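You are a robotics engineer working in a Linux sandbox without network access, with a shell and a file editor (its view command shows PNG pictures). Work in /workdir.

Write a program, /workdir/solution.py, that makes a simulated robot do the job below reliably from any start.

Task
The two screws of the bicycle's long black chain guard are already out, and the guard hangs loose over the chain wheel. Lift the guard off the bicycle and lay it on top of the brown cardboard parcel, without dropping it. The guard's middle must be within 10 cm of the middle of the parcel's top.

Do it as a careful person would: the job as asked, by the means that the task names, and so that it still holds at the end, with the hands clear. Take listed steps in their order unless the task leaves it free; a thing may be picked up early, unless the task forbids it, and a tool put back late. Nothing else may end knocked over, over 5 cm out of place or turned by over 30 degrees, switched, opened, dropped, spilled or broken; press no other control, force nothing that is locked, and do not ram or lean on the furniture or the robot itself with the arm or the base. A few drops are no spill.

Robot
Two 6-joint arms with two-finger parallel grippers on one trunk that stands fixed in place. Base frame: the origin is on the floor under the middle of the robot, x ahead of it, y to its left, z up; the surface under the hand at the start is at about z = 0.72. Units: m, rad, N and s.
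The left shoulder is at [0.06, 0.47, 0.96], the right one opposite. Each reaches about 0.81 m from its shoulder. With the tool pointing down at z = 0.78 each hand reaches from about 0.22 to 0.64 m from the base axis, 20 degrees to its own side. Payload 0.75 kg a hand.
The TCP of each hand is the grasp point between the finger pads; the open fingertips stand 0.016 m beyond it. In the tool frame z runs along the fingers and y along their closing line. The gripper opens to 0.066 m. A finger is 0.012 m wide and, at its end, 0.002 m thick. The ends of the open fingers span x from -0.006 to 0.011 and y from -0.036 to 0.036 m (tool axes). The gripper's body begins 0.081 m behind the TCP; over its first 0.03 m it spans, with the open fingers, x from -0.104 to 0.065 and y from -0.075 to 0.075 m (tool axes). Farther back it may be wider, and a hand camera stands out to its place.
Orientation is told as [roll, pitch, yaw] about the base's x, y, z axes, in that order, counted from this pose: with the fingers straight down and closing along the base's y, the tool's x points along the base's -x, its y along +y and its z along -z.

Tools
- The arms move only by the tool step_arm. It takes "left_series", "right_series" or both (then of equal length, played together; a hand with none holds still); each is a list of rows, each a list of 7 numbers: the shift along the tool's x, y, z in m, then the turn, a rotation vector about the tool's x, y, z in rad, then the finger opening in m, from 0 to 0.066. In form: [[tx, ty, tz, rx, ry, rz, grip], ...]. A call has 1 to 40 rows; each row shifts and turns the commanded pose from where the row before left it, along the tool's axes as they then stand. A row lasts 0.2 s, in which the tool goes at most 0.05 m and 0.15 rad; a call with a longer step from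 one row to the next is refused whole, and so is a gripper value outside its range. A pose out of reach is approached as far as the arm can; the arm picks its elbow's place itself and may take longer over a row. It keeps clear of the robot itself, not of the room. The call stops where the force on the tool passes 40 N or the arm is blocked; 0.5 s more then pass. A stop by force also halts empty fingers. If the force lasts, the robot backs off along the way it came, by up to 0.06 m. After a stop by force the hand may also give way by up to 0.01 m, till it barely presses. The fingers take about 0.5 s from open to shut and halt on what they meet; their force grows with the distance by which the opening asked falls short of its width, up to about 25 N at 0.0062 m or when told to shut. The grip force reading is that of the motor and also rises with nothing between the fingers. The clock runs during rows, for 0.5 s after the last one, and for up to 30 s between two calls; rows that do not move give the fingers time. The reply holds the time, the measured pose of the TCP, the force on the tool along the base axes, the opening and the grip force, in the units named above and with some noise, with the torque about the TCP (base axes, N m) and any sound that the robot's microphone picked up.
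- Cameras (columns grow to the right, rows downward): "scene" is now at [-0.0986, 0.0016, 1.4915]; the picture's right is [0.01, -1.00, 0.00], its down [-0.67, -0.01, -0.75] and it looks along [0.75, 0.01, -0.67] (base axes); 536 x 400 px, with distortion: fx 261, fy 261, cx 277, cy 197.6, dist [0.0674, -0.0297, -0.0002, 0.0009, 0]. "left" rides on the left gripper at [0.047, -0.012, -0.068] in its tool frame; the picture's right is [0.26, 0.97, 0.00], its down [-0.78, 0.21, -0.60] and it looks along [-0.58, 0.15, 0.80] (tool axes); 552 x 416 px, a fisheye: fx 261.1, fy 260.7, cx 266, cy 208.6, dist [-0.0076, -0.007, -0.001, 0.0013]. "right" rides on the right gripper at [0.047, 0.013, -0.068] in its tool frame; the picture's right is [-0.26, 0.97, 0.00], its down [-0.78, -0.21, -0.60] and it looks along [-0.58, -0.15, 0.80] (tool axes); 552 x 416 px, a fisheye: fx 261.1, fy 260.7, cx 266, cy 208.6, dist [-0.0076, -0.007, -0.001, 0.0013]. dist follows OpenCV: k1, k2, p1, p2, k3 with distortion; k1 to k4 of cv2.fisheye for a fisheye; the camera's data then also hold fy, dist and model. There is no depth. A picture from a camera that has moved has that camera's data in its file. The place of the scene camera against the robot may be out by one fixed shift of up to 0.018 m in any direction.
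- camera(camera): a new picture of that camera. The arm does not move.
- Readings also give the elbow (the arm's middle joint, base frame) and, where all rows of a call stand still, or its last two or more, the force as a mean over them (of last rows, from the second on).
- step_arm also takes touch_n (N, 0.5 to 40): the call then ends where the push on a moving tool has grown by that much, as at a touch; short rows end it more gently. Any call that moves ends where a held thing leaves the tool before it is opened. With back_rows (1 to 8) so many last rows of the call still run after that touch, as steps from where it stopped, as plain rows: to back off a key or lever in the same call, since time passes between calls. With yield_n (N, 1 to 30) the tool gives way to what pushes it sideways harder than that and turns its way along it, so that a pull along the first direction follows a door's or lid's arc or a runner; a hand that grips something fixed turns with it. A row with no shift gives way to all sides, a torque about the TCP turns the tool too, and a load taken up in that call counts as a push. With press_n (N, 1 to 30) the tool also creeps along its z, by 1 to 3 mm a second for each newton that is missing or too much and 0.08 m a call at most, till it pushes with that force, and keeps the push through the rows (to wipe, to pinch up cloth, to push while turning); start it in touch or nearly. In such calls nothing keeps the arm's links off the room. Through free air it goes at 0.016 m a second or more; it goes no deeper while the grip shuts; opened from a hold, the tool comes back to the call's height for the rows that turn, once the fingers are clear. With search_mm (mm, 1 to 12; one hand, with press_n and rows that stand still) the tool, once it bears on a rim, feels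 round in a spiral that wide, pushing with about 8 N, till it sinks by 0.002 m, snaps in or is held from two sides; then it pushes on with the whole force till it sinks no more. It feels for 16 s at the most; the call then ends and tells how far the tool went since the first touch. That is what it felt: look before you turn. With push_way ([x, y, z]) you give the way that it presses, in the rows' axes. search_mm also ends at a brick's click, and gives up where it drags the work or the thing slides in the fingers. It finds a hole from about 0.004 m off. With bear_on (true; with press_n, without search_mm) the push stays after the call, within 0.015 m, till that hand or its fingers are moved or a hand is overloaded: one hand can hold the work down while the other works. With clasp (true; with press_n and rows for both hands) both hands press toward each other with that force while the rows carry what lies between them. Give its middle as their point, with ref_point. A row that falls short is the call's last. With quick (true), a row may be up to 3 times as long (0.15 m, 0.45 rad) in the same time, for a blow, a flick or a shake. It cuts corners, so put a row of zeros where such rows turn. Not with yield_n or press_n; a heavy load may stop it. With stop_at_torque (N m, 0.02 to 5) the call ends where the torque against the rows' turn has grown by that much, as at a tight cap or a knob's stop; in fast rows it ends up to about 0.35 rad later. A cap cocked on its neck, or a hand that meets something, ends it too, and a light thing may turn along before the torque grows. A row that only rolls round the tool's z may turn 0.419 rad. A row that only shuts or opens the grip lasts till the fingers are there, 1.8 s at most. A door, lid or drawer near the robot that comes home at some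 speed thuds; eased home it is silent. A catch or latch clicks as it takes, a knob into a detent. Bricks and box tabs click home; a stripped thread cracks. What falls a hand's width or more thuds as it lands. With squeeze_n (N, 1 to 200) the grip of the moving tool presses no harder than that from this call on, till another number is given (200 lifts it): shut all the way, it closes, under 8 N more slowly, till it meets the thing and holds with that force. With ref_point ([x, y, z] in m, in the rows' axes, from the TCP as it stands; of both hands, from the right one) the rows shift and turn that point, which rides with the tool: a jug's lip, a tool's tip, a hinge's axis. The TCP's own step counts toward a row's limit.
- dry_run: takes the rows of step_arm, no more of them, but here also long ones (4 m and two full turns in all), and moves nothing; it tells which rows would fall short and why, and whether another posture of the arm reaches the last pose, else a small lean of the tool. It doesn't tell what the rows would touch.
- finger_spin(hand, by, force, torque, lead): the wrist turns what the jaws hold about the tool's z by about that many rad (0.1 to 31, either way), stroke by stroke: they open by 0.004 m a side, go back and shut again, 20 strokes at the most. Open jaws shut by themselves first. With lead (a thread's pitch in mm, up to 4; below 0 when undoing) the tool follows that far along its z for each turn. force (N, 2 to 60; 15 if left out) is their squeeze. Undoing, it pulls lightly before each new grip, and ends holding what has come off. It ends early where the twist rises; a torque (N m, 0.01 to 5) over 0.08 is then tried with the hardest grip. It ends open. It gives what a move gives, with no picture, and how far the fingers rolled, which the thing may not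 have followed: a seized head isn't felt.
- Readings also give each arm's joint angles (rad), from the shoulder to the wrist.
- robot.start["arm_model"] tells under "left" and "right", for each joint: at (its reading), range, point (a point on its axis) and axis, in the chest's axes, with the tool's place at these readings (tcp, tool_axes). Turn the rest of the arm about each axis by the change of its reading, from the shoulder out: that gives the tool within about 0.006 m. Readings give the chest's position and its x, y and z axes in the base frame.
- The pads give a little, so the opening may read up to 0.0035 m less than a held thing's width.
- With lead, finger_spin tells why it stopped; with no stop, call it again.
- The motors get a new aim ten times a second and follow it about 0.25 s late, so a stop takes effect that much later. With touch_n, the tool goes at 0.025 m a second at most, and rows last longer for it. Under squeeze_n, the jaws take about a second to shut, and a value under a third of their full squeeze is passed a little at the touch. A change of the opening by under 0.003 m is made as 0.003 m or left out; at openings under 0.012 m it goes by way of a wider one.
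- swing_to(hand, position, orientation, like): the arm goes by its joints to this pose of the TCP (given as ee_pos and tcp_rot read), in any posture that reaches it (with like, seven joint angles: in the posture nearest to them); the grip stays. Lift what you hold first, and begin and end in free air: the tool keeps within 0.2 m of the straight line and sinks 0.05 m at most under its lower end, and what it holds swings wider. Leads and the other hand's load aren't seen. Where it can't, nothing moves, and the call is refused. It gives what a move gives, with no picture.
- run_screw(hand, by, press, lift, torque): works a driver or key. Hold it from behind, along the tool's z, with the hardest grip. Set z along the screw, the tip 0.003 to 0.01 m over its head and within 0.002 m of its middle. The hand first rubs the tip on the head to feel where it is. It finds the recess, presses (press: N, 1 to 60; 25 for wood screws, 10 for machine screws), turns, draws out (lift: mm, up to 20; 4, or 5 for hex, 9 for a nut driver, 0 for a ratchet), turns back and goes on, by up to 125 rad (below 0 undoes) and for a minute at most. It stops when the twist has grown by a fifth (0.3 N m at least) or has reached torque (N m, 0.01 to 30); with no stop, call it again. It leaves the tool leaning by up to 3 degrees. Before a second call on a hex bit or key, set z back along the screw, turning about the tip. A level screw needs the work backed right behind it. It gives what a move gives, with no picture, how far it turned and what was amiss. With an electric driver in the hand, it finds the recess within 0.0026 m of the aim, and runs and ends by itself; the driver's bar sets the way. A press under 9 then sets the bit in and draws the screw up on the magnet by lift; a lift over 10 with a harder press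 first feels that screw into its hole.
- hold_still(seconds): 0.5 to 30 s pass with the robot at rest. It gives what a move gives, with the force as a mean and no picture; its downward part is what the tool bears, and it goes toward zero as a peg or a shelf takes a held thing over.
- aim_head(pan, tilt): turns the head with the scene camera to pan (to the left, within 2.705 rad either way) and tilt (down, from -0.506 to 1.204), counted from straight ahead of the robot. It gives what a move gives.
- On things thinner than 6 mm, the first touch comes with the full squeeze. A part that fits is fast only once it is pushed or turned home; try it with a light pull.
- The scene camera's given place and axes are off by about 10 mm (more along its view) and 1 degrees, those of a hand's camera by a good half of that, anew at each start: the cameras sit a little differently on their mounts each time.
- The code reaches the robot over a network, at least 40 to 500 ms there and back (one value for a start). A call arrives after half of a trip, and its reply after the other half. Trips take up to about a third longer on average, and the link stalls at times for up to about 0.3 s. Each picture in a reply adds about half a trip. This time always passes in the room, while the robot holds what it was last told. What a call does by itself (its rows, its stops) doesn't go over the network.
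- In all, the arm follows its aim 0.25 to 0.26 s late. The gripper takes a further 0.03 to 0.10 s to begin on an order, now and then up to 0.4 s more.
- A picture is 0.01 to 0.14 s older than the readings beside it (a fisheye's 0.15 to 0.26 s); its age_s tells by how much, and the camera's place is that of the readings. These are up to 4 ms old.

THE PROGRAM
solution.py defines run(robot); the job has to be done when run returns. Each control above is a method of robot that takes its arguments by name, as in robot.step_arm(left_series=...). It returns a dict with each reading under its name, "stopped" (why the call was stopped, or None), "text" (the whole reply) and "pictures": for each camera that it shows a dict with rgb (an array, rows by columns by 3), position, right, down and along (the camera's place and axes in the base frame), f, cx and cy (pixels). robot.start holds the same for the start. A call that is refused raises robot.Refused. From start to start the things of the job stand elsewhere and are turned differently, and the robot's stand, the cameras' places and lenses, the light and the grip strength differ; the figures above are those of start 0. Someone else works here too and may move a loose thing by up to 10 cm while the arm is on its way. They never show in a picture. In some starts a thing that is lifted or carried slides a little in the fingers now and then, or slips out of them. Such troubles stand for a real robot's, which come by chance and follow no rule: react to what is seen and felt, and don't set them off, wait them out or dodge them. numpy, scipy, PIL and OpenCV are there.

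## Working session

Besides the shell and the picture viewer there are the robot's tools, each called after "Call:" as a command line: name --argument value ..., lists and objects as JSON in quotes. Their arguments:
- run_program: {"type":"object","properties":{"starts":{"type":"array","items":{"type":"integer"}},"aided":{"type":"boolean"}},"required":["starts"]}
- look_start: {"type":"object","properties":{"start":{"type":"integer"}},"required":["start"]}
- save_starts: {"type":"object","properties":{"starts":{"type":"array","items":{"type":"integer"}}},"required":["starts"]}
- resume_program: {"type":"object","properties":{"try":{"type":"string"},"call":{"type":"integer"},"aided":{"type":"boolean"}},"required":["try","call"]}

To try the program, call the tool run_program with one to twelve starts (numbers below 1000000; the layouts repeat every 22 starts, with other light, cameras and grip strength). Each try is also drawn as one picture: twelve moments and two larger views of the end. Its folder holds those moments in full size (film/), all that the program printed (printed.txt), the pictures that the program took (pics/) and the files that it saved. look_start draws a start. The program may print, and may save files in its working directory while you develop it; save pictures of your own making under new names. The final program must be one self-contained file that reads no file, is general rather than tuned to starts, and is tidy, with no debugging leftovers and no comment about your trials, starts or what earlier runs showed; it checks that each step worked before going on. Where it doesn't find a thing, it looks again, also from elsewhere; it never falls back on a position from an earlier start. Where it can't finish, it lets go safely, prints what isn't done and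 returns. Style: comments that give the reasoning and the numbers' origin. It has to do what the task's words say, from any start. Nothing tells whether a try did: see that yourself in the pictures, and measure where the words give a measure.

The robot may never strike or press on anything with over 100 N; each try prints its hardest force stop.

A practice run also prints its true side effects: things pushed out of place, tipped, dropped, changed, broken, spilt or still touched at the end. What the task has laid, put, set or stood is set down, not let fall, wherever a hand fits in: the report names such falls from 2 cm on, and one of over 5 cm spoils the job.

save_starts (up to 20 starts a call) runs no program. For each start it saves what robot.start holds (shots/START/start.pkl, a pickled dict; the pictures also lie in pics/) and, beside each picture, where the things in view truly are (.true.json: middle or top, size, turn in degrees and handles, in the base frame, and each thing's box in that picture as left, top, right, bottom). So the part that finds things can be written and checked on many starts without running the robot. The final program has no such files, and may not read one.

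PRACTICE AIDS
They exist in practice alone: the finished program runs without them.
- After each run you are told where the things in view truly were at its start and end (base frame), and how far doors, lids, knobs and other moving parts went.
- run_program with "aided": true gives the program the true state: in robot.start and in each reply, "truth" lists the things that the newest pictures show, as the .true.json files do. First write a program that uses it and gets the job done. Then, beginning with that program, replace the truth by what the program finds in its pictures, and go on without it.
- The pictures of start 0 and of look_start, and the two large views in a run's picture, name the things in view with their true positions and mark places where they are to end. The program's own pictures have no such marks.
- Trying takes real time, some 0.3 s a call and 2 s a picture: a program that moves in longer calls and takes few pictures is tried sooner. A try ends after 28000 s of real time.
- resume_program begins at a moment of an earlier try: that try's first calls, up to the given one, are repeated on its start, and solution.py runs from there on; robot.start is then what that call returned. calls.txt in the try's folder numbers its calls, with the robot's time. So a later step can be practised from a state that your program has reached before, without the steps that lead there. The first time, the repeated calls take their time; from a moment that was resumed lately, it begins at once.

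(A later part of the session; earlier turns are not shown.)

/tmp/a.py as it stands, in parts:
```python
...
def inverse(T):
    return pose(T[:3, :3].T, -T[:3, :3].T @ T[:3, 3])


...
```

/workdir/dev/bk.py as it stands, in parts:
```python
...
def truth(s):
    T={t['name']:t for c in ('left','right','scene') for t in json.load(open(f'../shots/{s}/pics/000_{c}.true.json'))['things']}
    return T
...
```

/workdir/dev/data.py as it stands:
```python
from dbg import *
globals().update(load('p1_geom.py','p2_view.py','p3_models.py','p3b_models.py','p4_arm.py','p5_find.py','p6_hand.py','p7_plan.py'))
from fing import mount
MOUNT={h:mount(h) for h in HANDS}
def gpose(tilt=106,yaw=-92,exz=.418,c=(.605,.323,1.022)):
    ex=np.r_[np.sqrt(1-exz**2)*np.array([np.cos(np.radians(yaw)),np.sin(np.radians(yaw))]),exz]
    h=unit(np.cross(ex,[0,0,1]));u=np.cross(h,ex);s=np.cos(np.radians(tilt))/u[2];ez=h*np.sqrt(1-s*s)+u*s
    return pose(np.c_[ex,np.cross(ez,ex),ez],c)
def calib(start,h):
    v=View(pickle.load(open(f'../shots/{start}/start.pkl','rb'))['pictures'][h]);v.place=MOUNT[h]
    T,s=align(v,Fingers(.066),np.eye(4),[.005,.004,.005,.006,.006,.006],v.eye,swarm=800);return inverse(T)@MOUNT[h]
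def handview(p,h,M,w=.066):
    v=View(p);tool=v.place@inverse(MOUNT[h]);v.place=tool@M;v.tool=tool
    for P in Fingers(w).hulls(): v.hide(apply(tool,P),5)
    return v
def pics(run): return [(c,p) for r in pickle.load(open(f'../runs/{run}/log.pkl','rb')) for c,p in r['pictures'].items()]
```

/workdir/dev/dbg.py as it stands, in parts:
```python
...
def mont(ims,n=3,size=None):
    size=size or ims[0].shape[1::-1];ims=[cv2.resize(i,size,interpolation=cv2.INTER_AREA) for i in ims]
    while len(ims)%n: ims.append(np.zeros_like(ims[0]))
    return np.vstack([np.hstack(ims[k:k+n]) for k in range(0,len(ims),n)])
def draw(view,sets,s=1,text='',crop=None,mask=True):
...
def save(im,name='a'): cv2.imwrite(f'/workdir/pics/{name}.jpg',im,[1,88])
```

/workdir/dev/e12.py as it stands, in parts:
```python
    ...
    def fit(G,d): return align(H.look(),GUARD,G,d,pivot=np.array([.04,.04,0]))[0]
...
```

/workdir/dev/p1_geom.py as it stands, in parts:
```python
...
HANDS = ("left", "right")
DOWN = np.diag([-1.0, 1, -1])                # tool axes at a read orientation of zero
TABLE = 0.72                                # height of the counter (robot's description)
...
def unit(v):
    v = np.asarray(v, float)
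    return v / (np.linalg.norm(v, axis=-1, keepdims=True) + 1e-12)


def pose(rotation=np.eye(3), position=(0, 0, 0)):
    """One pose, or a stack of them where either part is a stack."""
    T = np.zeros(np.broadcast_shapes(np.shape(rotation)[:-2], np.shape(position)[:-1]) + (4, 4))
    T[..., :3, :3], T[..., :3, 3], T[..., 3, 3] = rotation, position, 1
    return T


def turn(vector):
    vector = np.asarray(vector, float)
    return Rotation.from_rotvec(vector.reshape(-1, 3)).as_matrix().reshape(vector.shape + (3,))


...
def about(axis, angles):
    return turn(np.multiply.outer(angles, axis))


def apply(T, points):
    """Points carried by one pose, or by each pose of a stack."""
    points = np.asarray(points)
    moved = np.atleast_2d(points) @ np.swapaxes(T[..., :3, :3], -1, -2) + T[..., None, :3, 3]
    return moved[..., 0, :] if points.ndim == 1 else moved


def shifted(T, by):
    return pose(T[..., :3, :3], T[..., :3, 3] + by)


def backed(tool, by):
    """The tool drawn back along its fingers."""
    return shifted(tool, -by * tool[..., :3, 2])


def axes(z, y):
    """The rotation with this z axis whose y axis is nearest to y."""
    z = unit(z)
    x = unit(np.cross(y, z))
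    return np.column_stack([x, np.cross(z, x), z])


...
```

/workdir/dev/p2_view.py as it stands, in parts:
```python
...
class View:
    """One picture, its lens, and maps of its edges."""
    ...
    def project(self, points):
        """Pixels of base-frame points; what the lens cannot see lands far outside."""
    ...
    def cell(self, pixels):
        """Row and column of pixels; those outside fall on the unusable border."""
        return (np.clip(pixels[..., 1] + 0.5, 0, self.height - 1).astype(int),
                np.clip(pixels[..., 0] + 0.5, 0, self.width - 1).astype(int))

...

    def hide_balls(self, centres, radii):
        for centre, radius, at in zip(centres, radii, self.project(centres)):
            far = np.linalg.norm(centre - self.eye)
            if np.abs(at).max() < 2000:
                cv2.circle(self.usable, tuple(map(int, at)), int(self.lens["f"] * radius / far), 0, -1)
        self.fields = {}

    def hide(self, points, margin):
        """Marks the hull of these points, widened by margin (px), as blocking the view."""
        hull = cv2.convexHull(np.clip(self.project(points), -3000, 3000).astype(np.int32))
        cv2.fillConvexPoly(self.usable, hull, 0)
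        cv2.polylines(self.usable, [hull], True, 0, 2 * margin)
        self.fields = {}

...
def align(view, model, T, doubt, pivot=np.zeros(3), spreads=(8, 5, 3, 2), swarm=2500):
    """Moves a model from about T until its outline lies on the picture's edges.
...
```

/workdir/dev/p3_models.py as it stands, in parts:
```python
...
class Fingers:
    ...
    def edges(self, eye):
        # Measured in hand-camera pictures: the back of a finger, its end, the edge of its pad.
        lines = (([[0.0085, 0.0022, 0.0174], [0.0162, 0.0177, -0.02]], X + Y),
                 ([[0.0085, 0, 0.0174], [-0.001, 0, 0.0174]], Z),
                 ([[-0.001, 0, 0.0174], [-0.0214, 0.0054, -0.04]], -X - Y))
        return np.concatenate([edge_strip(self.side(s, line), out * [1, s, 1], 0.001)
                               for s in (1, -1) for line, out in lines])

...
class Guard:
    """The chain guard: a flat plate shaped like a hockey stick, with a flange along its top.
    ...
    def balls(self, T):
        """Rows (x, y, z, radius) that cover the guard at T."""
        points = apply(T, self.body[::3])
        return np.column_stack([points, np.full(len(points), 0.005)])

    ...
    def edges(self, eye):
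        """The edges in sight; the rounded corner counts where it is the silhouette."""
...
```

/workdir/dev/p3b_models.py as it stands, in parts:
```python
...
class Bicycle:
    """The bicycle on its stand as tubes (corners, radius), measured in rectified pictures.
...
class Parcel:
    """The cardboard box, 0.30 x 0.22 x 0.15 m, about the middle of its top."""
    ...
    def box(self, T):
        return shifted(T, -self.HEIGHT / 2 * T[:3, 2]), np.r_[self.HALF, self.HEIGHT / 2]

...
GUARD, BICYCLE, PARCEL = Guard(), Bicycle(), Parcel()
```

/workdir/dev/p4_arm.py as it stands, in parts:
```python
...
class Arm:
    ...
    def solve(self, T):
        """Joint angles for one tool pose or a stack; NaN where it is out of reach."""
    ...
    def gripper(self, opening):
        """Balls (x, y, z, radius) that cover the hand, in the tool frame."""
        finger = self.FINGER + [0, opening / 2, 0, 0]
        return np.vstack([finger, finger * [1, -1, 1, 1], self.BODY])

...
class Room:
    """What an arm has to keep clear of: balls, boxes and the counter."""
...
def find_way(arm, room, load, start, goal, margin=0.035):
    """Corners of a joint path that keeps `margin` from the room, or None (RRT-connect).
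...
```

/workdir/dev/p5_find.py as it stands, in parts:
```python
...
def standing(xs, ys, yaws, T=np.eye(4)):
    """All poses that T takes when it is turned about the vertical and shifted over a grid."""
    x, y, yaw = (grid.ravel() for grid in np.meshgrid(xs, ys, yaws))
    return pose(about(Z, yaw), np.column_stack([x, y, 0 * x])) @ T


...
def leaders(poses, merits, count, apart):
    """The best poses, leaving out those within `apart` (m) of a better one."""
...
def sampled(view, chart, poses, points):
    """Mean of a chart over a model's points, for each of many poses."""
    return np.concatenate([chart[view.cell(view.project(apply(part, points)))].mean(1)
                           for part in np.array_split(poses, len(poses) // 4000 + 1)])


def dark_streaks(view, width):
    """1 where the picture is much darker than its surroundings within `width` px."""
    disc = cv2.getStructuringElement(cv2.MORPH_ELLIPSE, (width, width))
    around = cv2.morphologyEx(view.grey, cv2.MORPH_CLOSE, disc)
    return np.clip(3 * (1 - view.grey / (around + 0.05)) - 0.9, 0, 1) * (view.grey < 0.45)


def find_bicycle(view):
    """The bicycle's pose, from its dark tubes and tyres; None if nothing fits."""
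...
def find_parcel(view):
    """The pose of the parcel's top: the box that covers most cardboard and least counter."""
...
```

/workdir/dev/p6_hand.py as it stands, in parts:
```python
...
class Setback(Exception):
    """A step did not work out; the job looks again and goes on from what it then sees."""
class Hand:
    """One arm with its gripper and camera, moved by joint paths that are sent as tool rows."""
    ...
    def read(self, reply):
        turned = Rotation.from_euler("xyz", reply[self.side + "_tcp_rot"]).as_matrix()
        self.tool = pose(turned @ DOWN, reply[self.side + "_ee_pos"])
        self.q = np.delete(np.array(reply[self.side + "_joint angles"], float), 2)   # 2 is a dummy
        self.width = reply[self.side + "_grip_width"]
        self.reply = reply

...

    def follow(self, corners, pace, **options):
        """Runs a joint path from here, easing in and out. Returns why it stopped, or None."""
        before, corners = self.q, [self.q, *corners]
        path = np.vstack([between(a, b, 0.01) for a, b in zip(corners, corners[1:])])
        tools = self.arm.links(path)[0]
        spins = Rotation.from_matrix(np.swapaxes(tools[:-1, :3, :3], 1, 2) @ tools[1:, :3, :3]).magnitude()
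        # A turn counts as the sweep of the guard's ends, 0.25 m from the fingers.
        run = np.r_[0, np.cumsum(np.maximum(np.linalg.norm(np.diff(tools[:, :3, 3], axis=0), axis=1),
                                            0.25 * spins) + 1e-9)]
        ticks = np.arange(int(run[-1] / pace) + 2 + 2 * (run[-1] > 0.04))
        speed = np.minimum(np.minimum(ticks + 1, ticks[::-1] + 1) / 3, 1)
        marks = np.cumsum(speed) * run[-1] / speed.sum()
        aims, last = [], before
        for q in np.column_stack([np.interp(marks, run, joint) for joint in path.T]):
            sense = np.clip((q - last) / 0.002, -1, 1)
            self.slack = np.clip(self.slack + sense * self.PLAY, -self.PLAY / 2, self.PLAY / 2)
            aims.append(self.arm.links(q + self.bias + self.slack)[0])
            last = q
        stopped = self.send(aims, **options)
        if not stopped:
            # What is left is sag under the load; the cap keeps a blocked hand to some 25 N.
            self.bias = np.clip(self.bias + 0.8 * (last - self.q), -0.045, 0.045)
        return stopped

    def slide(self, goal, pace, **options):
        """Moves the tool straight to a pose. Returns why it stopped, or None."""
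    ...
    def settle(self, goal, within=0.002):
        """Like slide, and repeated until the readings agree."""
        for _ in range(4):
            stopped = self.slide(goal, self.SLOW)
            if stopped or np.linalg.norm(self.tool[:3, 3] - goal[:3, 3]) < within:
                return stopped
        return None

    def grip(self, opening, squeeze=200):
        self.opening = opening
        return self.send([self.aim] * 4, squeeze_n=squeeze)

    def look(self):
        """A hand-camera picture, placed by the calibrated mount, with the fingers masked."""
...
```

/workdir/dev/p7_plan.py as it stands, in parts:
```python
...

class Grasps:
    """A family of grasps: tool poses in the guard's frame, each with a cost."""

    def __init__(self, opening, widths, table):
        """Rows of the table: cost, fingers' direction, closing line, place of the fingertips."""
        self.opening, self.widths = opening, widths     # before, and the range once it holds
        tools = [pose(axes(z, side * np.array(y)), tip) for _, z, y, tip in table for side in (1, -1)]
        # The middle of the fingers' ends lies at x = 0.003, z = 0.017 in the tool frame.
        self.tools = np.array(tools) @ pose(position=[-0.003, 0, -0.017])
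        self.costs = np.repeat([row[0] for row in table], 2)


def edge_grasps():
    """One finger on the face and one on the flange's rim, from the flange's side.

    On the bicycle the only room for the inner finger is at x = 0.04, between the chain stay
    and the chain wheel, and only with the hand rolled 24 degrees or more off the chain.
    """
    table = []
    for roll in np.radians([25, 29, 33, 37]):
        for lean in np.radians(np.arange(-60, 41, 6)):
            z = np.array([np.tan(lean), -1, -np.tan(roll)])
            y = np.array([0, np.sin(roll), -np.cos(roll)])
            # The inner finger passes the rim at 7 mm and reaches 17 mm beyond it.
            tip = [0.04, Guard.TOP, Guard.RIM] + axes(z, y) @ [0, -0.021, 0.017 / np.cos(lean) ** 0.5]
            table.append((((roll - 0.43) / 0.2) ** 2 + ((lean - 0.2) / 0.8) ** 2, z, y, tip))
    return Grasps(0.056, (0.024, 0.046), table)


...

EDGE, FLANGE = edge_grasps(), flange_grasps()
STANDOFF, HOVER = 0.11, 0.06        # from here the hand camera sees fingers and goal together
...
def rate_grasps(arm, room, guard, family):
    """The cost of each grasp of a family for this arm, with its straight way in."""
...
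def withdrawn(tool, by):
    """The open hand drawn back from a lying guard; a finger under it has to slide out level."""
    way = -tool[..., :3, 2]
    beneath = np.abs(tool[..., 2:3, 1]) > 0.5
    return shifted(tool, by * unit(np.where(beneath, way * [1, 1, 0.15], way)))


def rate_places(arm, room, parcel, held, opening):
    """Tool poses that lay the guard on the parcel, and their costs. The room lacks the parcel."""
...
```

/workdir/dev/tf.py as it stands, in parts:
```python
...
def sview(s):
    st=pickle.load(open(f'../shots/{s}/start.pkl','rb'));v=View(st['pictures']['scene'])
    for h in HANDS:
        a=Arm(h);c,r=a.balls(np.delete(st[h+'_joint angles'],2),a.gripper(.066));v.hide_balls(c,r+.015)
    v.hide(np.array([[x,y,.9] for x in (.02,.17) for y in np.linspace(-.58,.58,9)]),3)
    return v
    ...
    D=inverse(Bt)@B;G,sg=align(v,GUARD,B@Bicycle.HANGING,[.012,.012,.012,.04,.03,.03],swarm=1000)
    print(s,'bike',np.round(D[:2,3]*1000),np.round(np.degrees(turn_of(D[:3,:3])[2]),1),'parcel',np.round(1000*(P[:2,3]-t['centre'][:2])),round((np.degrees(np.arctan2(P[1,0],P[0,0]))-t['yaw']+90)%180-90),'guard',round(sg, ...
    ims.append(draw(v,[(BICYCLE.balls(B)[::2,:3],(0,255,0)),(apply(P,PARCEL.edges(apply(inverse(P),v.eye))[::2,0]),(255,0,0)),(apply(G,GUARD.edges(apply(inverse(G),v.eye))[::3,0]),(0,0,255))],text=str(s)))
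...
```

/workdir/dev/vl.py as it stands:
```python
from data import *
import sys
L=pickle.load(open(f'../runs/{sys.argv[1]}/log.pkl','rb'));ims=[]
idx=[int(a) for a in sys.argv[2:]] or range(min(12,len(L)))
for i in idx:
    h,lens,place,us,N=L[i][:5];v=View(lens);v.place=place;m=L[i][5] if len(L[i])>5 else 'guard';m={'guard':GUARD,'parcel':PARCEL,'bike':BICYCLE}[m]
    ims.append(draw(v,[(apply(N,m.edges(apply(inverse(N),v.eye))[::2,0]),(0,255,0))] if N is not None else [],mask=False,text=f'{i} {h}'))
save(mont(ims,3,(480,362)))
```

```bash
cd /workdir/dev; cat >> p5_find.py <<'E'


def find_guard(view, bicycle, parcel):
    """The guard's pose: on the bicycle, or else lying on the parcel or the counter; or None."""
    T, support = align(view, GUARD, bicycle @ Bicycle.HANGING, [0.012] * 3 + [0.06, 0.04, 0.04], swarm=1200)
    if support > 0.6:
        return T
    # The bicycle's own tubes are as dark as the guard, so they count for little.
    tubes = np.zeros(view.grey.shape, np.uint8)
    for u, v in view.project(BICYCLE.balls(bicycle)[:, :3]):
        cv2.circle(tubes, (int(u), int(v)), 5, 1, -1)
    dark = cv2.GaussianBlur(dark_streaks(view, 45), (0, 0), 2)
    inside = np.where(view.usable, np.where(tubes, 0.4 * dark, dark), 0.3)
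    outside = dark * view.usable * (1 - tubes)
    fringe = np.vstack([GUARD.sheet[::12, 0] + 0.025 * GUARD.sheet[::12, 2] * [1, 1, 0],
                        GUARD.bend[::12, 0] + 0.03 * GUARD.bend[::12, 2]])
    fringe = fringe[[cv2.pointPolygonTest(GUARD.plate, tuple(p[:2]), True) < -0.01 for p in fringe]]
    spots = standing(np.arange(0.16, 1, 0.02), np.arange(-0.9, 0.9, 0.02), [0])
    fits = [(T, support)]
    for height in TABLE + np.array([0.015, 0.09, Parcel.HEIGHT + 0.02]):
        places = shifted(spots, height * Z)
        places = places[inside[view.cell(view.project(places[:, :3, 3]))] > 0.35]
        turns = np.concatenate([standing([0], [0], np.radians(np.arange(0, 360, 6)),
                                         pose(about(X, roll)) @ pose(position=-Guard.WEIGHT))
                                for roll in (0, np.pi)])
        poses = (places[:, None] @ turns).reshape(-1, 4, 4)
        if len(poses):
            merits = sampled(view, inside, poses, GUARD.inside[::2])
            poses = poses[np.argsort(-merits)[:8000]]
            merits = np.sort(merits)[::-1][:8000] - 0.7 * sampled(view, outside, poses, fringe)
            fits += [align(view, GUARD, T, [0.02, 0.02, 0.02, 0.25, 0.15, 0.08], swarm=1000)
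                     for T in leaders(poses, merits, 3, 0.05)]
    T, support = max(fits, key=lambda fit: fit[1])
    return T if support > 0.5 else None
E
cat > tg.py <<'E'
from tf import *
ims=[]
for s in map(int,sys.argv[1:]):
    v=sview(s);B=find_bicycle(v);P=find_parcel(v);t0=time.time();G=find_guard(v,B,P)
    print(s,time.time()-t0,G if G is None else (G[:3,3].round(3),np.degrees(np.arccos(G[2,2])),np.degrees(np.arctan2(G[1,0],G[0,0])),align(v,GUARD,G,[.002]*6,swarm=100)[1]))
    c=v.project(np.array(truth(s)['chain guard']['centre']))
    ims.append(draw(v,[] if G is None else [(apply(G,GUARD.edges(apply(inverse(G),v.eye))[::4,0]),(0,0,255))],s=3,crop=(c,220,130)))
    ims.append(cv2.getRectSubPix(cv2.resize(cv2.cvtColor(np.uint8(255*dark_streaks(v,45)),cv2.COLOR_GRAY2BGR),None,fx=3,fy=3),(660,390),tuple(map(float,c*3))))
save(mont(ims,2))
E
python3 tg.py 8 30
```

```text
8 2.6534335613250732 (array([ 0.458, -0.418,  0.902]), np.float64(177.78828809121265), np.float64(-140.26478104016726), 0.736)
30 2.045356512069702 (array([ 0.445, -0.414,  0.906]), np.float64(176.36670856519174), np.float64(-134.9137738577778), 0.708)
```

View /workdir/pics/a.jpg

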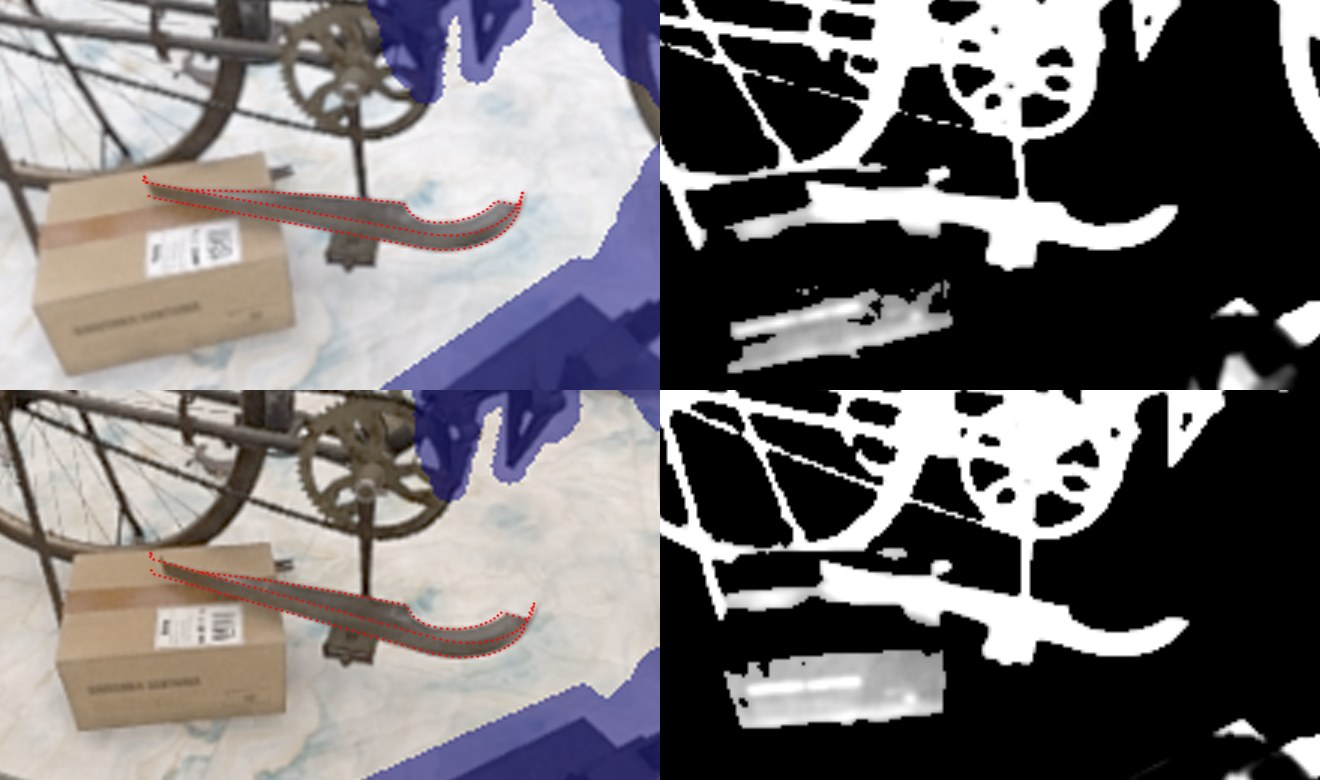

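```bash
cd /workdir/dev; cat > p8_job.py <<'E'


# ---------------------------------------------------------------- the job

class Job:
    """What is known of the scene, and the steps that change it."""

    HEAD = np.array([-0.1, 0, 1.49])
    # How far a pose may be out (m, rad): as the head sees it, and as a hand camera last did.
    ROUGH, FINE = [0.012] * 3 + [0.05] * 3, [0.006] * 3 + [0.02] * 3

    def __init__(self, robot):
        self.robot = robot
        self.hands = [Hand(robot, side) for side in HANDS]
        self.bicycle = self.parcel = self.guard = None
        self.holder = self.held = None          # the hand with the guard; its pose in that hand

    def other(self, hand):
        return self.hands[hand is self.hands[0]]

    def load(self, hand):
        balls = hand.arm.gripper(hand.width)
        return np.vstack([balls, GUARD.balls(self.held)]) if hand is self.holder else balls

    def bulk(self, hand):
        return np.column_stack(hand.arm.balls(hand.q, self.load(hand)))

    def room(self, hand, parcel=True, guard=False, other=True):
        balls = [BICYCLE.balls(self.bicycle)]
        balls += [self.bulk(self.other(hand))] if other else []
        balls += [GUARD.balls(self.guard)] if guard and not self.holder else []
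        return Room(np.vstack(balls), [PARCEL.box(self.parcel)] if parcel else [])

    def hangs(self):
        """Whether the guard is upright at the chain wheel."""
        there = inverse(self.bicycle @ Bicycle.HANGING) @ self.guard
        return np.linalg.norm(there[:3, 3]) < 0.08 and there[1, 1] > 0.8

    # ---- looking

    def overview(self, towards=None):
        """A head-camera picture with the robot itself masked."""
        if towards is not None:
            x, y, z = towards - self.HEAD
            self.robot.aim_head(pan=float(np.arctan2(y, x)), tilt=float(min(np.arctan2(-z, np.hypot(x, y)), 1.1)))
        view = View(self.robot.camera(camera="scene")["pictures"]["scene"])
        for hand in self.hands:
            view.hide_balls(self.bulk(hand) + [0, 0, 0, 0.015])
        view.hide(np.array([[x, y, 0.9] for x in (0.02, 0.17) for y in np.linspace(-0.58, 0.58, 9)]), 3)
        return view

    def close_view(self, hand):
        view = hand.look()
        other = self.other(hand)
        view.hide_balls(np.column_stack(other.arm.balls(other.q, other.arm.gripper(other.width))) + [0, 0, 0, 0.004])
        return view

    def survey(self):
        """Finds the bicycle, the parcel and the loose guard, turning the head if need be."""
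        parcel = guard = None
        for towards in (None, [0.55, 0, 0.9], [0.45, -0.4, 0.9], [0.45, 0.4, 0.9]):
            view = self.overview(None if towards is None else np.array(towards))
            if self.bicycle is None:
                self.bicycle = find_bicycle(view)
            parcel = find_parcel(view) if parcel is None else parcel
            if self.bicycle is not None and parcel is not None:
                guard = find_guard(view, self.bicycle, parcel)
            if guard is not None:
                self.parcel, self.guard = parcel, guard
                return
        raise Setback("the bicycle, the parcel or the guard is not to be seen")

    def check_hold(self):
        """Measures where the guard sits in the fingers. Returns the picture."""
        hand = self.holder
        view = self.close_view(hand)
        for doubt in ([0.004] * 3 + [0.06] * 3, [0.012] * 3 + [0.2] * 3):
            seen, support = align(view, GUARD, hand.tool @ self.held, doubt, inverse(self.held)[:3, 3])
            DBG.fit('hold', hand, view, seen, support)
            if support > 0.62:
                self.held = inverse(hand.tool) @ seen
                return view
        self.holder = None
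        raise Setback("the guard is no longer in the hand")

    # ---- moving

    def travel(self, hand, goal, room):
        """Takes a hand round the obstacles to a tool pose."""
        hand.resume()
        joints = hand.arm.solve(goal)
        way = None if np.isnan(joints).any() else find_way(hand.arm, room, self.load(hand), hand.q, joints)
        if way is None:
            raise Setback("there is no free way for the arm")
        self.expect(hand.follow(way, Hand.STEADY if hand is self.holder else Hand.FAST))

    def expect(self, stopped):
        if stopped:
            raise Setback("the arm stopped: " + stopped)

    def grasp(self, hand, family, number, room):
        """Closes in on the guard under the hand camera's eye and takes hold of it."""
        hand.grip(family.opening)
        self.travel(hand, backed(self.guard @ family.tools[number], STANDOFF), self.room(hand, guard=True))
        for doubt, distance in ((self.ROUGH, 0.04), (self.FINE, 0)):
            view = self.close_view(hand)
            seen, support = align(view, GUARD, self.guard, doubt, family.tools[number][:3, 3])
            DBG.fit('grasp', hand, view, seen, support)
            if support < 0.5:
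                raise Setback("the guard is not where the hand expected it")
            self.guard = seen
            self.expect(hand.settle(backed(seen @ family.tools[number], distance)))
        hand.grip(0)
        DBG.say('width', hand.width)
        if not family.widths[0] < hand.width < family.widths[1]:
            raise Setback("the fingers missed the guard")

    def pick(self):
        options = []
        for hand in self.hands:
            for family in [EDGE] if self.hangs() else [FLANGE]:
                costs = rate_grasps(hand.arm, self.room(hand), self.guard, family)
                for side in (0, 1):
                    number = 2 * costs[side::2].argmin() + side
                    if np.isfinite(costs[number]):
                        held = family.settled(number)
                        later = rate_places(hand.arm, self.room(hand, parcel=False), self.parcel, held, family.widths[0])[1]
                        options.append((costs[number] + later.min(initial=6), hand, family, number))
        if not options:
            raise Setback("no hand can get at the guard")
        _, hand, family, number = min(options, key=lambda option: option[0])
        DBG.say('pick', hand.side, number, [round(o[0], 1) for o in options])
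        hangs = self.hangs()
        self.grasp(hand, family, number, None)
        self.holder, self.held = hand, family.settled(number)
        if hangs:
            self.unhook(hand)
        else:
            self.expect(hand.slide(shifted(hand.tool, 0.05 * Z), Hand.SLOW))

    def unhook(self, hand):
        """Lifts the guard off the crank's boss and out from behind the crank."""
        start, frame = hand.tool, self.bicycle[:3, :3]
        for shift, lead in (([0.003, -0.005, 0.015], 1), ([0.009, -0.015, 0.045], 1), ([0.01, -0.035, 0.05], 1), ([0.01, -0.085, 0.06], 1)):
            goal = pose(turn(frame @ np.radians([0, -4, -4]) * lead) @ start[:3, :3], start[:3, 3] + frame @ shift)
            stopped = hand.slide(goal, Hand.SLOW)
            DBG.say(' exit', stopped, np.round(1000 * (hand.tool[:3, 3] - goal[:3, 3])), np.round(hand.reply[hand.side + '_contact_force']), hand.width)

    def place(self):
        """The best tool pose for laying the guard down from the present hold, or None."""
        hand = self.holder
        tools, costs = rate_places(hand.arm, self.room(hand, parcel=False), self.parcel, self.held, hand.width)
        if not (costs < 6).any():
            return None
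        costs = costs + 0.3 * np.abs(hand.arm.solve(tools) - hand.q).sum(1)
        DBG.place(self, tools[costs.argmin()], costs.min())
        return tools[costs.argmin()]

    def lay(self):
        hand = self.holder
        self.check_hold()
        parcel = find_parcel(self.overview(self.parcel[:3, 3]))
        self.parcel = self.parcel if parcel is None else parcel
        goal = self.place()
        if goal is None:
            raise Setback("needs handover")
        self.travel(hand, shifted(goal, HOVER * Z), self.room(hand))
        view = self.check_hold()
        view.hide_balls(GUARD.balls(hand.tool @ self.held) + [0, 0, 0, 0.008])
        seen, support = align(view, PARCEL, self.parcel, [0.015, 0.015, 0.008, 0.05, 0.05, 0.06], apply(inverse(self.parcel), hand.tool[:3, 3]))
        DBG.fit('parcel', hand, view, seen, support, 'parcel')
        if support > 0.5:
            self.parcel = seen
        goal = self.place()
        self.expect(hand.settle(shifted(goal, 0.025 * Z)))
        DBG.truth(self)
        DBG.say('down', hand.slide(shifted(goal, -0.004 * Z), Hand.SLOW), np.round(1000 * (hand.tool[:3, 3] - goal[:3, 3])))
        DBG.truth(self)
        self.guard, self.holder = hand.tool @ self.held, None
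        hand.opening = hand.width + 0.016
        hand.slide(shifted(hand.tool, 0.006 * Z), Hand.SLOW)
        DBG.truth(self)
        hand.slide(withdrawn(hand.tool, 0.05), Hand.SLOW)
        DBG.truth(self)
        hand.slide(shifted(hand.tool, 0.1 * Z), Hand.STEADY)


def run(robot):
    job = Job(robot)
    try:
        job.survey()
        job.pick()
        job.lay()
    except Setback as why:
        print(why)
E
cat > dbgrun.py <<'E'
import pickle
class DBG:
    LOG=[]
    @staticmethod
    def say(*a): print(*[str(x)[:110] for x in a])
    @staticmethod
    def fit(tag,hand,v,N,s,m='guard'):
        DBG.LOG.append((tag,v.lens,v.place,v.usable,N,m));pickle.dump(DBG.LOG,open('log.pkl','wb'))
        o=f'[{len(DBG.LOG)-1}] {tag} {s:.2f}'
        if m=='guard' and hand:
            I=inverse(hand.tool)@N;T=inverse(I)
            o+=f' tcp{np.round(1000*T[:3,3]).astype(int)} z{np.round(T[:3,2],2)} w{hand.width}'
        else: o+=f' {np.round(N[:3,3],3)} tilt{np.degrees(np.arccos(N[2,2])):.0f}'
        print(o)
    @staticmethod
    def place(job,T,c):
        g=inverse(job.parcel)@T@job.held;print(f'place c{c:.1f} at{np.round(1000*g[:3,3]).astype(int)} roll{np.degrees(np.arccos(g[2,2])):.0f} yaw{np.degrees(np.arctan2(g[1,0],g[0,0])):.0f}')
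    @staticmethod
    def truth(job):
        if 'truth' in job.robot.start:
            g={t['name']:t for t in job.robot.camera(camera='scene')['truth']}.get('chain guard',{});print('   truth',g.get('centre'),g.get('yaw'),g.get('tilt'),g.get('foot_top_z'))
E
python3 - <<'E'
s=open('p2_view.py').read()
a=s.index('    def hide_balls');b=s.index('    def hide(')
s=s[:a]+'''    def hide_balls(self, balls):
        """Marks balls, given as rows (x, y, z, radius), as blocking the view."""
        for ball, at in zip(balls, self.project(balls[:, :3])):
            x, y, z = (ball[:3] - self.eye) @ self.place[:3, :3]
            if z > 0 and np.abs(at).max() < 2000:
                size = self.lens["f"] * ball[3] / np.linalg.norm([x, y, z])
                cv2.circle(self.usable, tuple(map(int, at)), int(size), 0, -1)
        self.fields = {}

'''+s[b:]
open('p2_view.py','w').write(s)
s=open('tf.py').read().replace('v.hide_balls(c,r+.015)','v.hide_balls(np.c_[c,r+.015])');open('tf.py','w').write(s)
s=open('p6_hand.py').read()
s=s.replace('''    def follow(self''','''    def resume(self):
        """After a stop the commanded pose is unknown; a swing to the spot sets it anew."""
        if not self.aim_known:
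            aim = self.tool
            angles = Rotation.from_matrix(aim[:3, :3] @ DOWN).as_euler("xyz")
            try:
                self.read(self.robot.swing_to(hand=self.side, position=aim[:3, 3].tolist(), orientation=angles.tolist(),
                                              like=self.reply[self.side + "_joint angles"]))
            except self.robot.Refused:
                return
            self.aim, self.aim_known, self.slack = aim, True, np.zeros(6)
            self.bias = np.zeros(6)

    def follow(self''')
open('p6_hand.py','w').write(s)
s=open('p7_plan.py').read()
s=s.replace('''

def edge_grasps''','''
    def settled(self, number):
        """The guard's pose in the shut hand: the pads have turned it square and centred it."""
        tool = self.tools[number]
        line = np.round(tool[:3, 1] * self.across).sum() * self.across
        square = axes(tool[:3, 2] * (1 - self.across), line)
        touch = self.spot(tool)
        return inverse(pose(square, touch))


def edge_grasps''')
open('p7_plan.py','w').write(s)
E
```

```text
(no output)
```

```bash
cd /workdir/dev; python3 - <<'E'
s=open('p7_plan.py').read()
a=s.index('class Grasps');b=s.index('EDGE, FLANGE =')
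s=s[:a]+'''def fingers_at(tip, way, line):
    """Both tool poses whose fingers end at `tip`, point this way and close along this line."""
    # The middle of the fingers' ends lies at x = 0.003, z = 0.017 in the tool frame.
    return [pose(axes(way, side * np.asarray(line)), tip) @ pose(position=[-0.003, 0, -0.017])
            for side in (1, -1)]


class Grasps:
    """A family of grasps in the guard's frame. Rows: cost, tools before and after closing."""

    def __init__(self, opening, widths, rows):
        self.opening, self.widths = opening, widths     # going in, and the range once it holds
        costs, before, after = zip(*rows)
        self.costs, self.tools = np.repeat(costs, 2), np.concatenate(before)
        self.held = inverse(np.concatenate(after))


def edge_grasps():
    """One finger on the face and one on the flange's rim, from the flange's side.

    On the bicycle the only room for the inner finger is at x = 0.04, between the chain stay
    and the chain wheel, and only with the hand rolled 24 degrees or more off the chain.
    """
    rows = []
    for roll in np.radians([25, 29, 33, 37]):
        for lean in np.radians(np.arange(-60, 41, 6)):
            way, line = [np.tan(lean), -1, -np.tan(roll)], [0, np.sin(roll), -np.cos(roll)]
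            # The inner finger passes the rim at 7 mm and reaches 17 mm beyond it.
            depth, square = 0.017 / np.cos(lean) ** 0.5, unit([np.tan(lean), -1, 0])
            tip = [0.04, Guard.TOP, Guard.RIM] + axes(way, line) @ [0, -0.021, depth]
            rows.append((((roll - 0.43) / 0.2) ** 2 + ((lean - 0.2) / 0.8) ** 2, fingers_at(tip, way, line),
                         fingers_at([0.04, Guard.TOP, 0] + depth * square, square, -Z)))
    return Grasps(0.056, (0.024, 0.046), rows)


def flange_grasps():
    """The flange pinched from the hollow side, 20 of its 30 mm deep."""
    rows = []
    for x in np.arange(-0.02, 0.08, 0.015):
        for lean in np.radians(np.arange(-48, 49, 12)):
            tools = fingers_at([x, Guard.TOP - 0.001, Guard.RIM + 0.02], [np.tan(lean), 0, 1], Y)
            rows.append((((x - Guard.WEIGHT[0]) / 0.05) ** 2 + (lean / 0.9) ** 2, tools, tools))
    return Grasps(0.034, (-0.001, 0.008), rows)


'''+s[b:]
open('p7_plan.py','w').write(s)
s=open('p8_job.py').read().replace('family.settled(number)','family.held[number]');open('p8_job.py','w').write(s)
E
cat > mk.sh <<'E'
cd /workdir/dev; cat p1_geom.py p2_view.py p3_models.py p3b_models.py p4_arm.py p5_find.py p6_hand.py p7_plan.py p8_job.py "$@" > ../solution.py
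E
sh mk.sh dbgrun.py; cd ..; python3 -c "import solution"
```

```text
(no output)
```

Call:
run_program --starts '[0,6]' --aided true

```text
start 0: the program ran to its end; ended at 24 s after 12 calls; force stops 1, the hardest at 40 N; side effects: bicycle is still touched; chain guard is still touched; picture: runs/017_start0/film.png
truly, at the start (base frame, m): chain guard middle [0.605, 0.323, 1.022], turned -92.0 degrees; parcel middle [0.441, -0.056, 0.795], turned 61.0 degrees; rear guard bracket middle [0.599, 0.437, 1.11], turned to 0.0 degrees (shut 0.0, open 0.0); right pedal middle [0.512, 0.332, 0.942], turned to 0.0 degrees (shut 0.0, open 360.0); front wheel middle [0.622, -0.421, 1.063], turned to -0.6 degrees (shut 0.0, open 360.0); rear sprocket middle [0.615, 0.697, 1.112], turned to -2.3 degrees (shut 0.0, open 360.0); rear brake stirrup middle [0.659, 0.342, 1.053], slid to -0.0 (shut 0.0, open 0.004); rear wheel middle [0.662, 0.697, 1.112], turned to 0.0 degrees (shut 0.0, open 360.0); flat screwdriver middle [0.406, -0.474, 0.731], turned -30.0 degrees
truly, at the end (base frame, m): chain guard middle [0.606, 0.323, 1.022], turned -92.0 degrees; parcel middle [0.441, -0.056, 0.795], turned 61.0 degrees; rear brake stirrup middle [0.66, 0.342, 1.053], slid to -0.0 (shut 0.0, open 0.004); pedal crank middle [0.65, 0.197, 1.058], turned to -1.5 degrees (shut 0.0, open 360.0); rear guard bracket middle [0.601, 0.437, 1.111], turned to -0.0 degrees (shut 0.0, open 0.0); right pedal middle [0.513, 0.331, 0.941], turned to 0.0 degrees (shut 0.0, open 360.0); left pedal middle [0.812, 0.063, 1.175], turned to 0.0 degrees (shut 0.0, open 360.0); front wheel middle [0.623, -0.421, 1.063], turned to -0.6 degrees (shut 0.0, open 360.0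); long brake rod middle [0.641, 0.015, 1.269], slid to -0.0 (shut -0.001, open 0.005); bicycle middle [0.664, 0.424, 1.34], turned -90.0 degrees; pliers handle middle [0.737, 0.436, 0.729], turned to -0.0 degrees (shut -13.0, open 22.0); rear sprocket middle [0.616, 0.697, 1.113], turned to -3.5 degrees (shut 0.0, open 360.0); rear wheel middle [0.663, 0.697, 1.112], turned to 0.0 degrees (shut 0.0, open 360.0); combination pliers middle [0.765, 0.444, 0.728], turned -90.0 degrees; bicycle stand middle [0.662, 0.68, 0.887], turned to -0.0 degrees (shut 0.0, open 72.0); brown rag middle [0.624, 0.564, 0.735], its own corners [[0.673, 0.585, 0.721], [0.655, 0.665, 0.72], [0.601, 0.58, 0.721], [0.684, 0.513, 0.722]], 25% lying open
truly, parts that move: rear guard bracket turns from 0 (shut) to 0 (open) degrees: 0 at the start, 0 to 0 on the way, -0 at the end; right pedal turns from 0 (shut) to 360 (open) degrees: 0 at the start, 0 to 0 on the way, 0 at the end; front wheel turns from 0 (shut) to 360 (open) degrees: -0.6 at the start, -0.6 to -0.6 on the way, -0.6 at the end; rear sprocket turns from 0 (shut) to 360 (open) degrees: -2.3 at the start, -3.5 to -2.3 on the way, -3.5 at the end; rear brake stirrup slides from 0 (shut) to 4 (open) mm: -0 at the start, -0 to -0 on the way, -0 at the end; rear wheel turns from 0 (shut) to 360 (open) degrees: 0 at the start, 0 to 0 on the way, 0 at the end; pedal crank turns from 0 (shut) to 360 (open) degrees: -1 at the start, -1.5 to -1 on the way, -1.5 at the end; long brake rod slides from -1 (shut) to 5 (open) mm: -0 at the start, -0 to -0 on the way, -0 at the end
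pick left 21 [np.float64(0.8), np.float64(0.6)]
[0] grasp 0.85 tcp[ 33 167  37] z[ 0.01 -0.95 -0.3 ] w0.0561
[1] grasp 0.76 tcp[35 84 26] z[ 0.01 -0.91 -0.41] w0.0561
the arm stopped: stopped in row 2 (left hand): the force on the tool passed its limit at 40 N (the readings are from after the stop); the commanded pose is now the measured one

start 6: the program ran to its end; ended at 23 s after 10 calls; force stops 1, the hardest at 40 N; side effects: bicycle is still touched; chain guard is still touched; picture: runs/017_start6/film.png
truly, at the start (base frame, m): chain guard middle [0.655, 0.273, 1.022], turned -92.0 degrees; parcel middle [0.466, -0.122, 0.795], turned -155.0 degrees; rear guard bracket middle [0.649, 0.387, 1.11], turned to 0.0 degrees (shut 0.0, open 0.0); front wheel middle [0.672, -0.471, 1.063], turned to -0.6 degrees (shut 0.0, open 360.0); right pedal middle [0.562, 0.282, 0.942], turned to 0.0 degrees (shut 0.0, open 360.0); stand catch middle [0.63, 0.681, 1.092], turned to -0.0 degrees (shut 0.0, open 90.0); rear sprocket middle [0.665, 0.647, 1.112], turned to -2.3 degrees (shut 0.0, open 360.0); flat screwdriver middle [0.456, -0.524, 0.731], turned -30.0 degrees; rear wheel middle [0.712, 0.647, 1.112], turned to 0.0 degrees (shut 0.0, open 360.0)
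truly, at the end (base frame, m): chain guard middle [0.656, 0.273, 1.022], turned -92.0 degrees; parcel middle [0.466, -0.122, 0.795], turned -155.0 degrees; rear brake stirrup middle [0.71, 0.292, 1.053], slid to -0.0 (shut 0.0, open 0.004); pedal crank middle [0.699, 0.147, 1.058], turned to -1.2 degrees (shut 0.0, open 360.0); right pedal middle [0.563, 0.281, 0.942], turned to 0.0 degrees (shut 0.0, open 360.0); left pedal middle [0.862, 0.013, 1.175], turned to 0.0 degrees (shut 0.0, open 360.0); long brake rod middle [0.69, -0.035, 1.269], slid to -0.0 (shut -0.001, open 0.005); bicycle middle [0.713, 0.374, 1.34], turned -90.0 degrees; rear sprocket middle [0.665, 0.647, 1.112], turned to -2.9 degrees (shut 0.0, open 360.0); front wheel middle [0.672, -0.471, 1.063], turned to -0.6 degrees (shut 0.0, open 360.0); rear wheel middle [0.712, 0.647, 1.112], turned to 0.0 degrees (shut 0.0, open 360.0); pliers handle middle [0.787, 0.386, 0.729], turned to -0.0 degrees (shut -13.0, open 22.0); combination pliers middle [0.815, 0.394, 0.728], turned -90.0 degrees; bicycle stand middle [0.711, 0.63, 0.887], turned to -0.0 degrees (shut 0.0, open 72.0); brown rag middle [0.674, 0.514, 0.735], its own corners [[0.723, 0.535, 0.721], [0.705, 0.615, 0.72], [0.651, 0.53, 0.721], [0.734, 0.463, 0.722]], 25% lying open; flat screwdriver middle [0.456, -0.524, 0.731], turned -30.0 degrees
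truly, parts that move: rear guard bracket turns from 0 (shut) to 0 (open) degrees: 0 at the start, 0 to 0 on the way, -0 at the end; front wheel turns from 0 (shut) to 360 (open) degrees: -0.6 at the start, -0.6 to -0.6 on the way, -0.6 at the end; right pedal turns from 0 (shut) to 360 (open) degrees: 0 at the start, 0 to 0 on the way, 0 at the end; stand catch turns from 0 (shut) to 90 (open) degrees: -0 at the start, -0 to -0 on the way, -0 at the end; rear sprocket turns from 0 (shut) to 360 (open) degrees: -2.3 at the start, -2.9 to -2.3 on the way, -2.9 at the end; rear wheel turns from 0 (shut) to 360 (open) degrees: 0 at the start, 0 to 0 on the way, 0 at the end; rear brake stirrup slides from 0 (shut) to 4 (open) mm: -0 at the start, -0 to -0 on the way, -0 at the end; pedal crank turns from 0 (shut) to 360 (open) degrees: -1 at the start, -1.2 to -1 on the way, -1.2 at the end
pick left 21 [np.float64(1.0), np.float64(0.5)]
[0] grasp 0.82 tcp[ 28 169  40] z[-0.01 -0.96 -0.29] w0.0559
[1] grasp 0.76 tcp[34 81 27] z[ 0.01 -0.91 -0.41] w0.0559
the arm stopped: stopped in row 11 (left hand): the force on the tool passed its limit at 40 N (the readings are from after the stop); the commanded pose is now the measured one
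```

```bash
cd /workdir/dev; cat ../runs/017_start0/calls.txt | cut -c1-200; ls ../runs/017_start0/film; python3 vl.py 017_start0 0 1
```

```text
1 0.8 s camera
2 5.7 s step_arm
3 9.6 s step_arm
4 10.7 s hold_still
5 10.8 s camera
6 16.1 s step_arm
7 17.2 s hold_still
8 17.3 s camera
9 20.9 s step_arm
10 21.8 s step_arm
11 22.8 s step_arm
12 24.0 s step_arm
00_0s.png
01_0s.png
02_1s.png
03_1s.png
04_10s.png
05_10s.png
06_16s.png
07_16s.png
08_22s.png
09_22s.png
10_24s.png
11_24s.png
```

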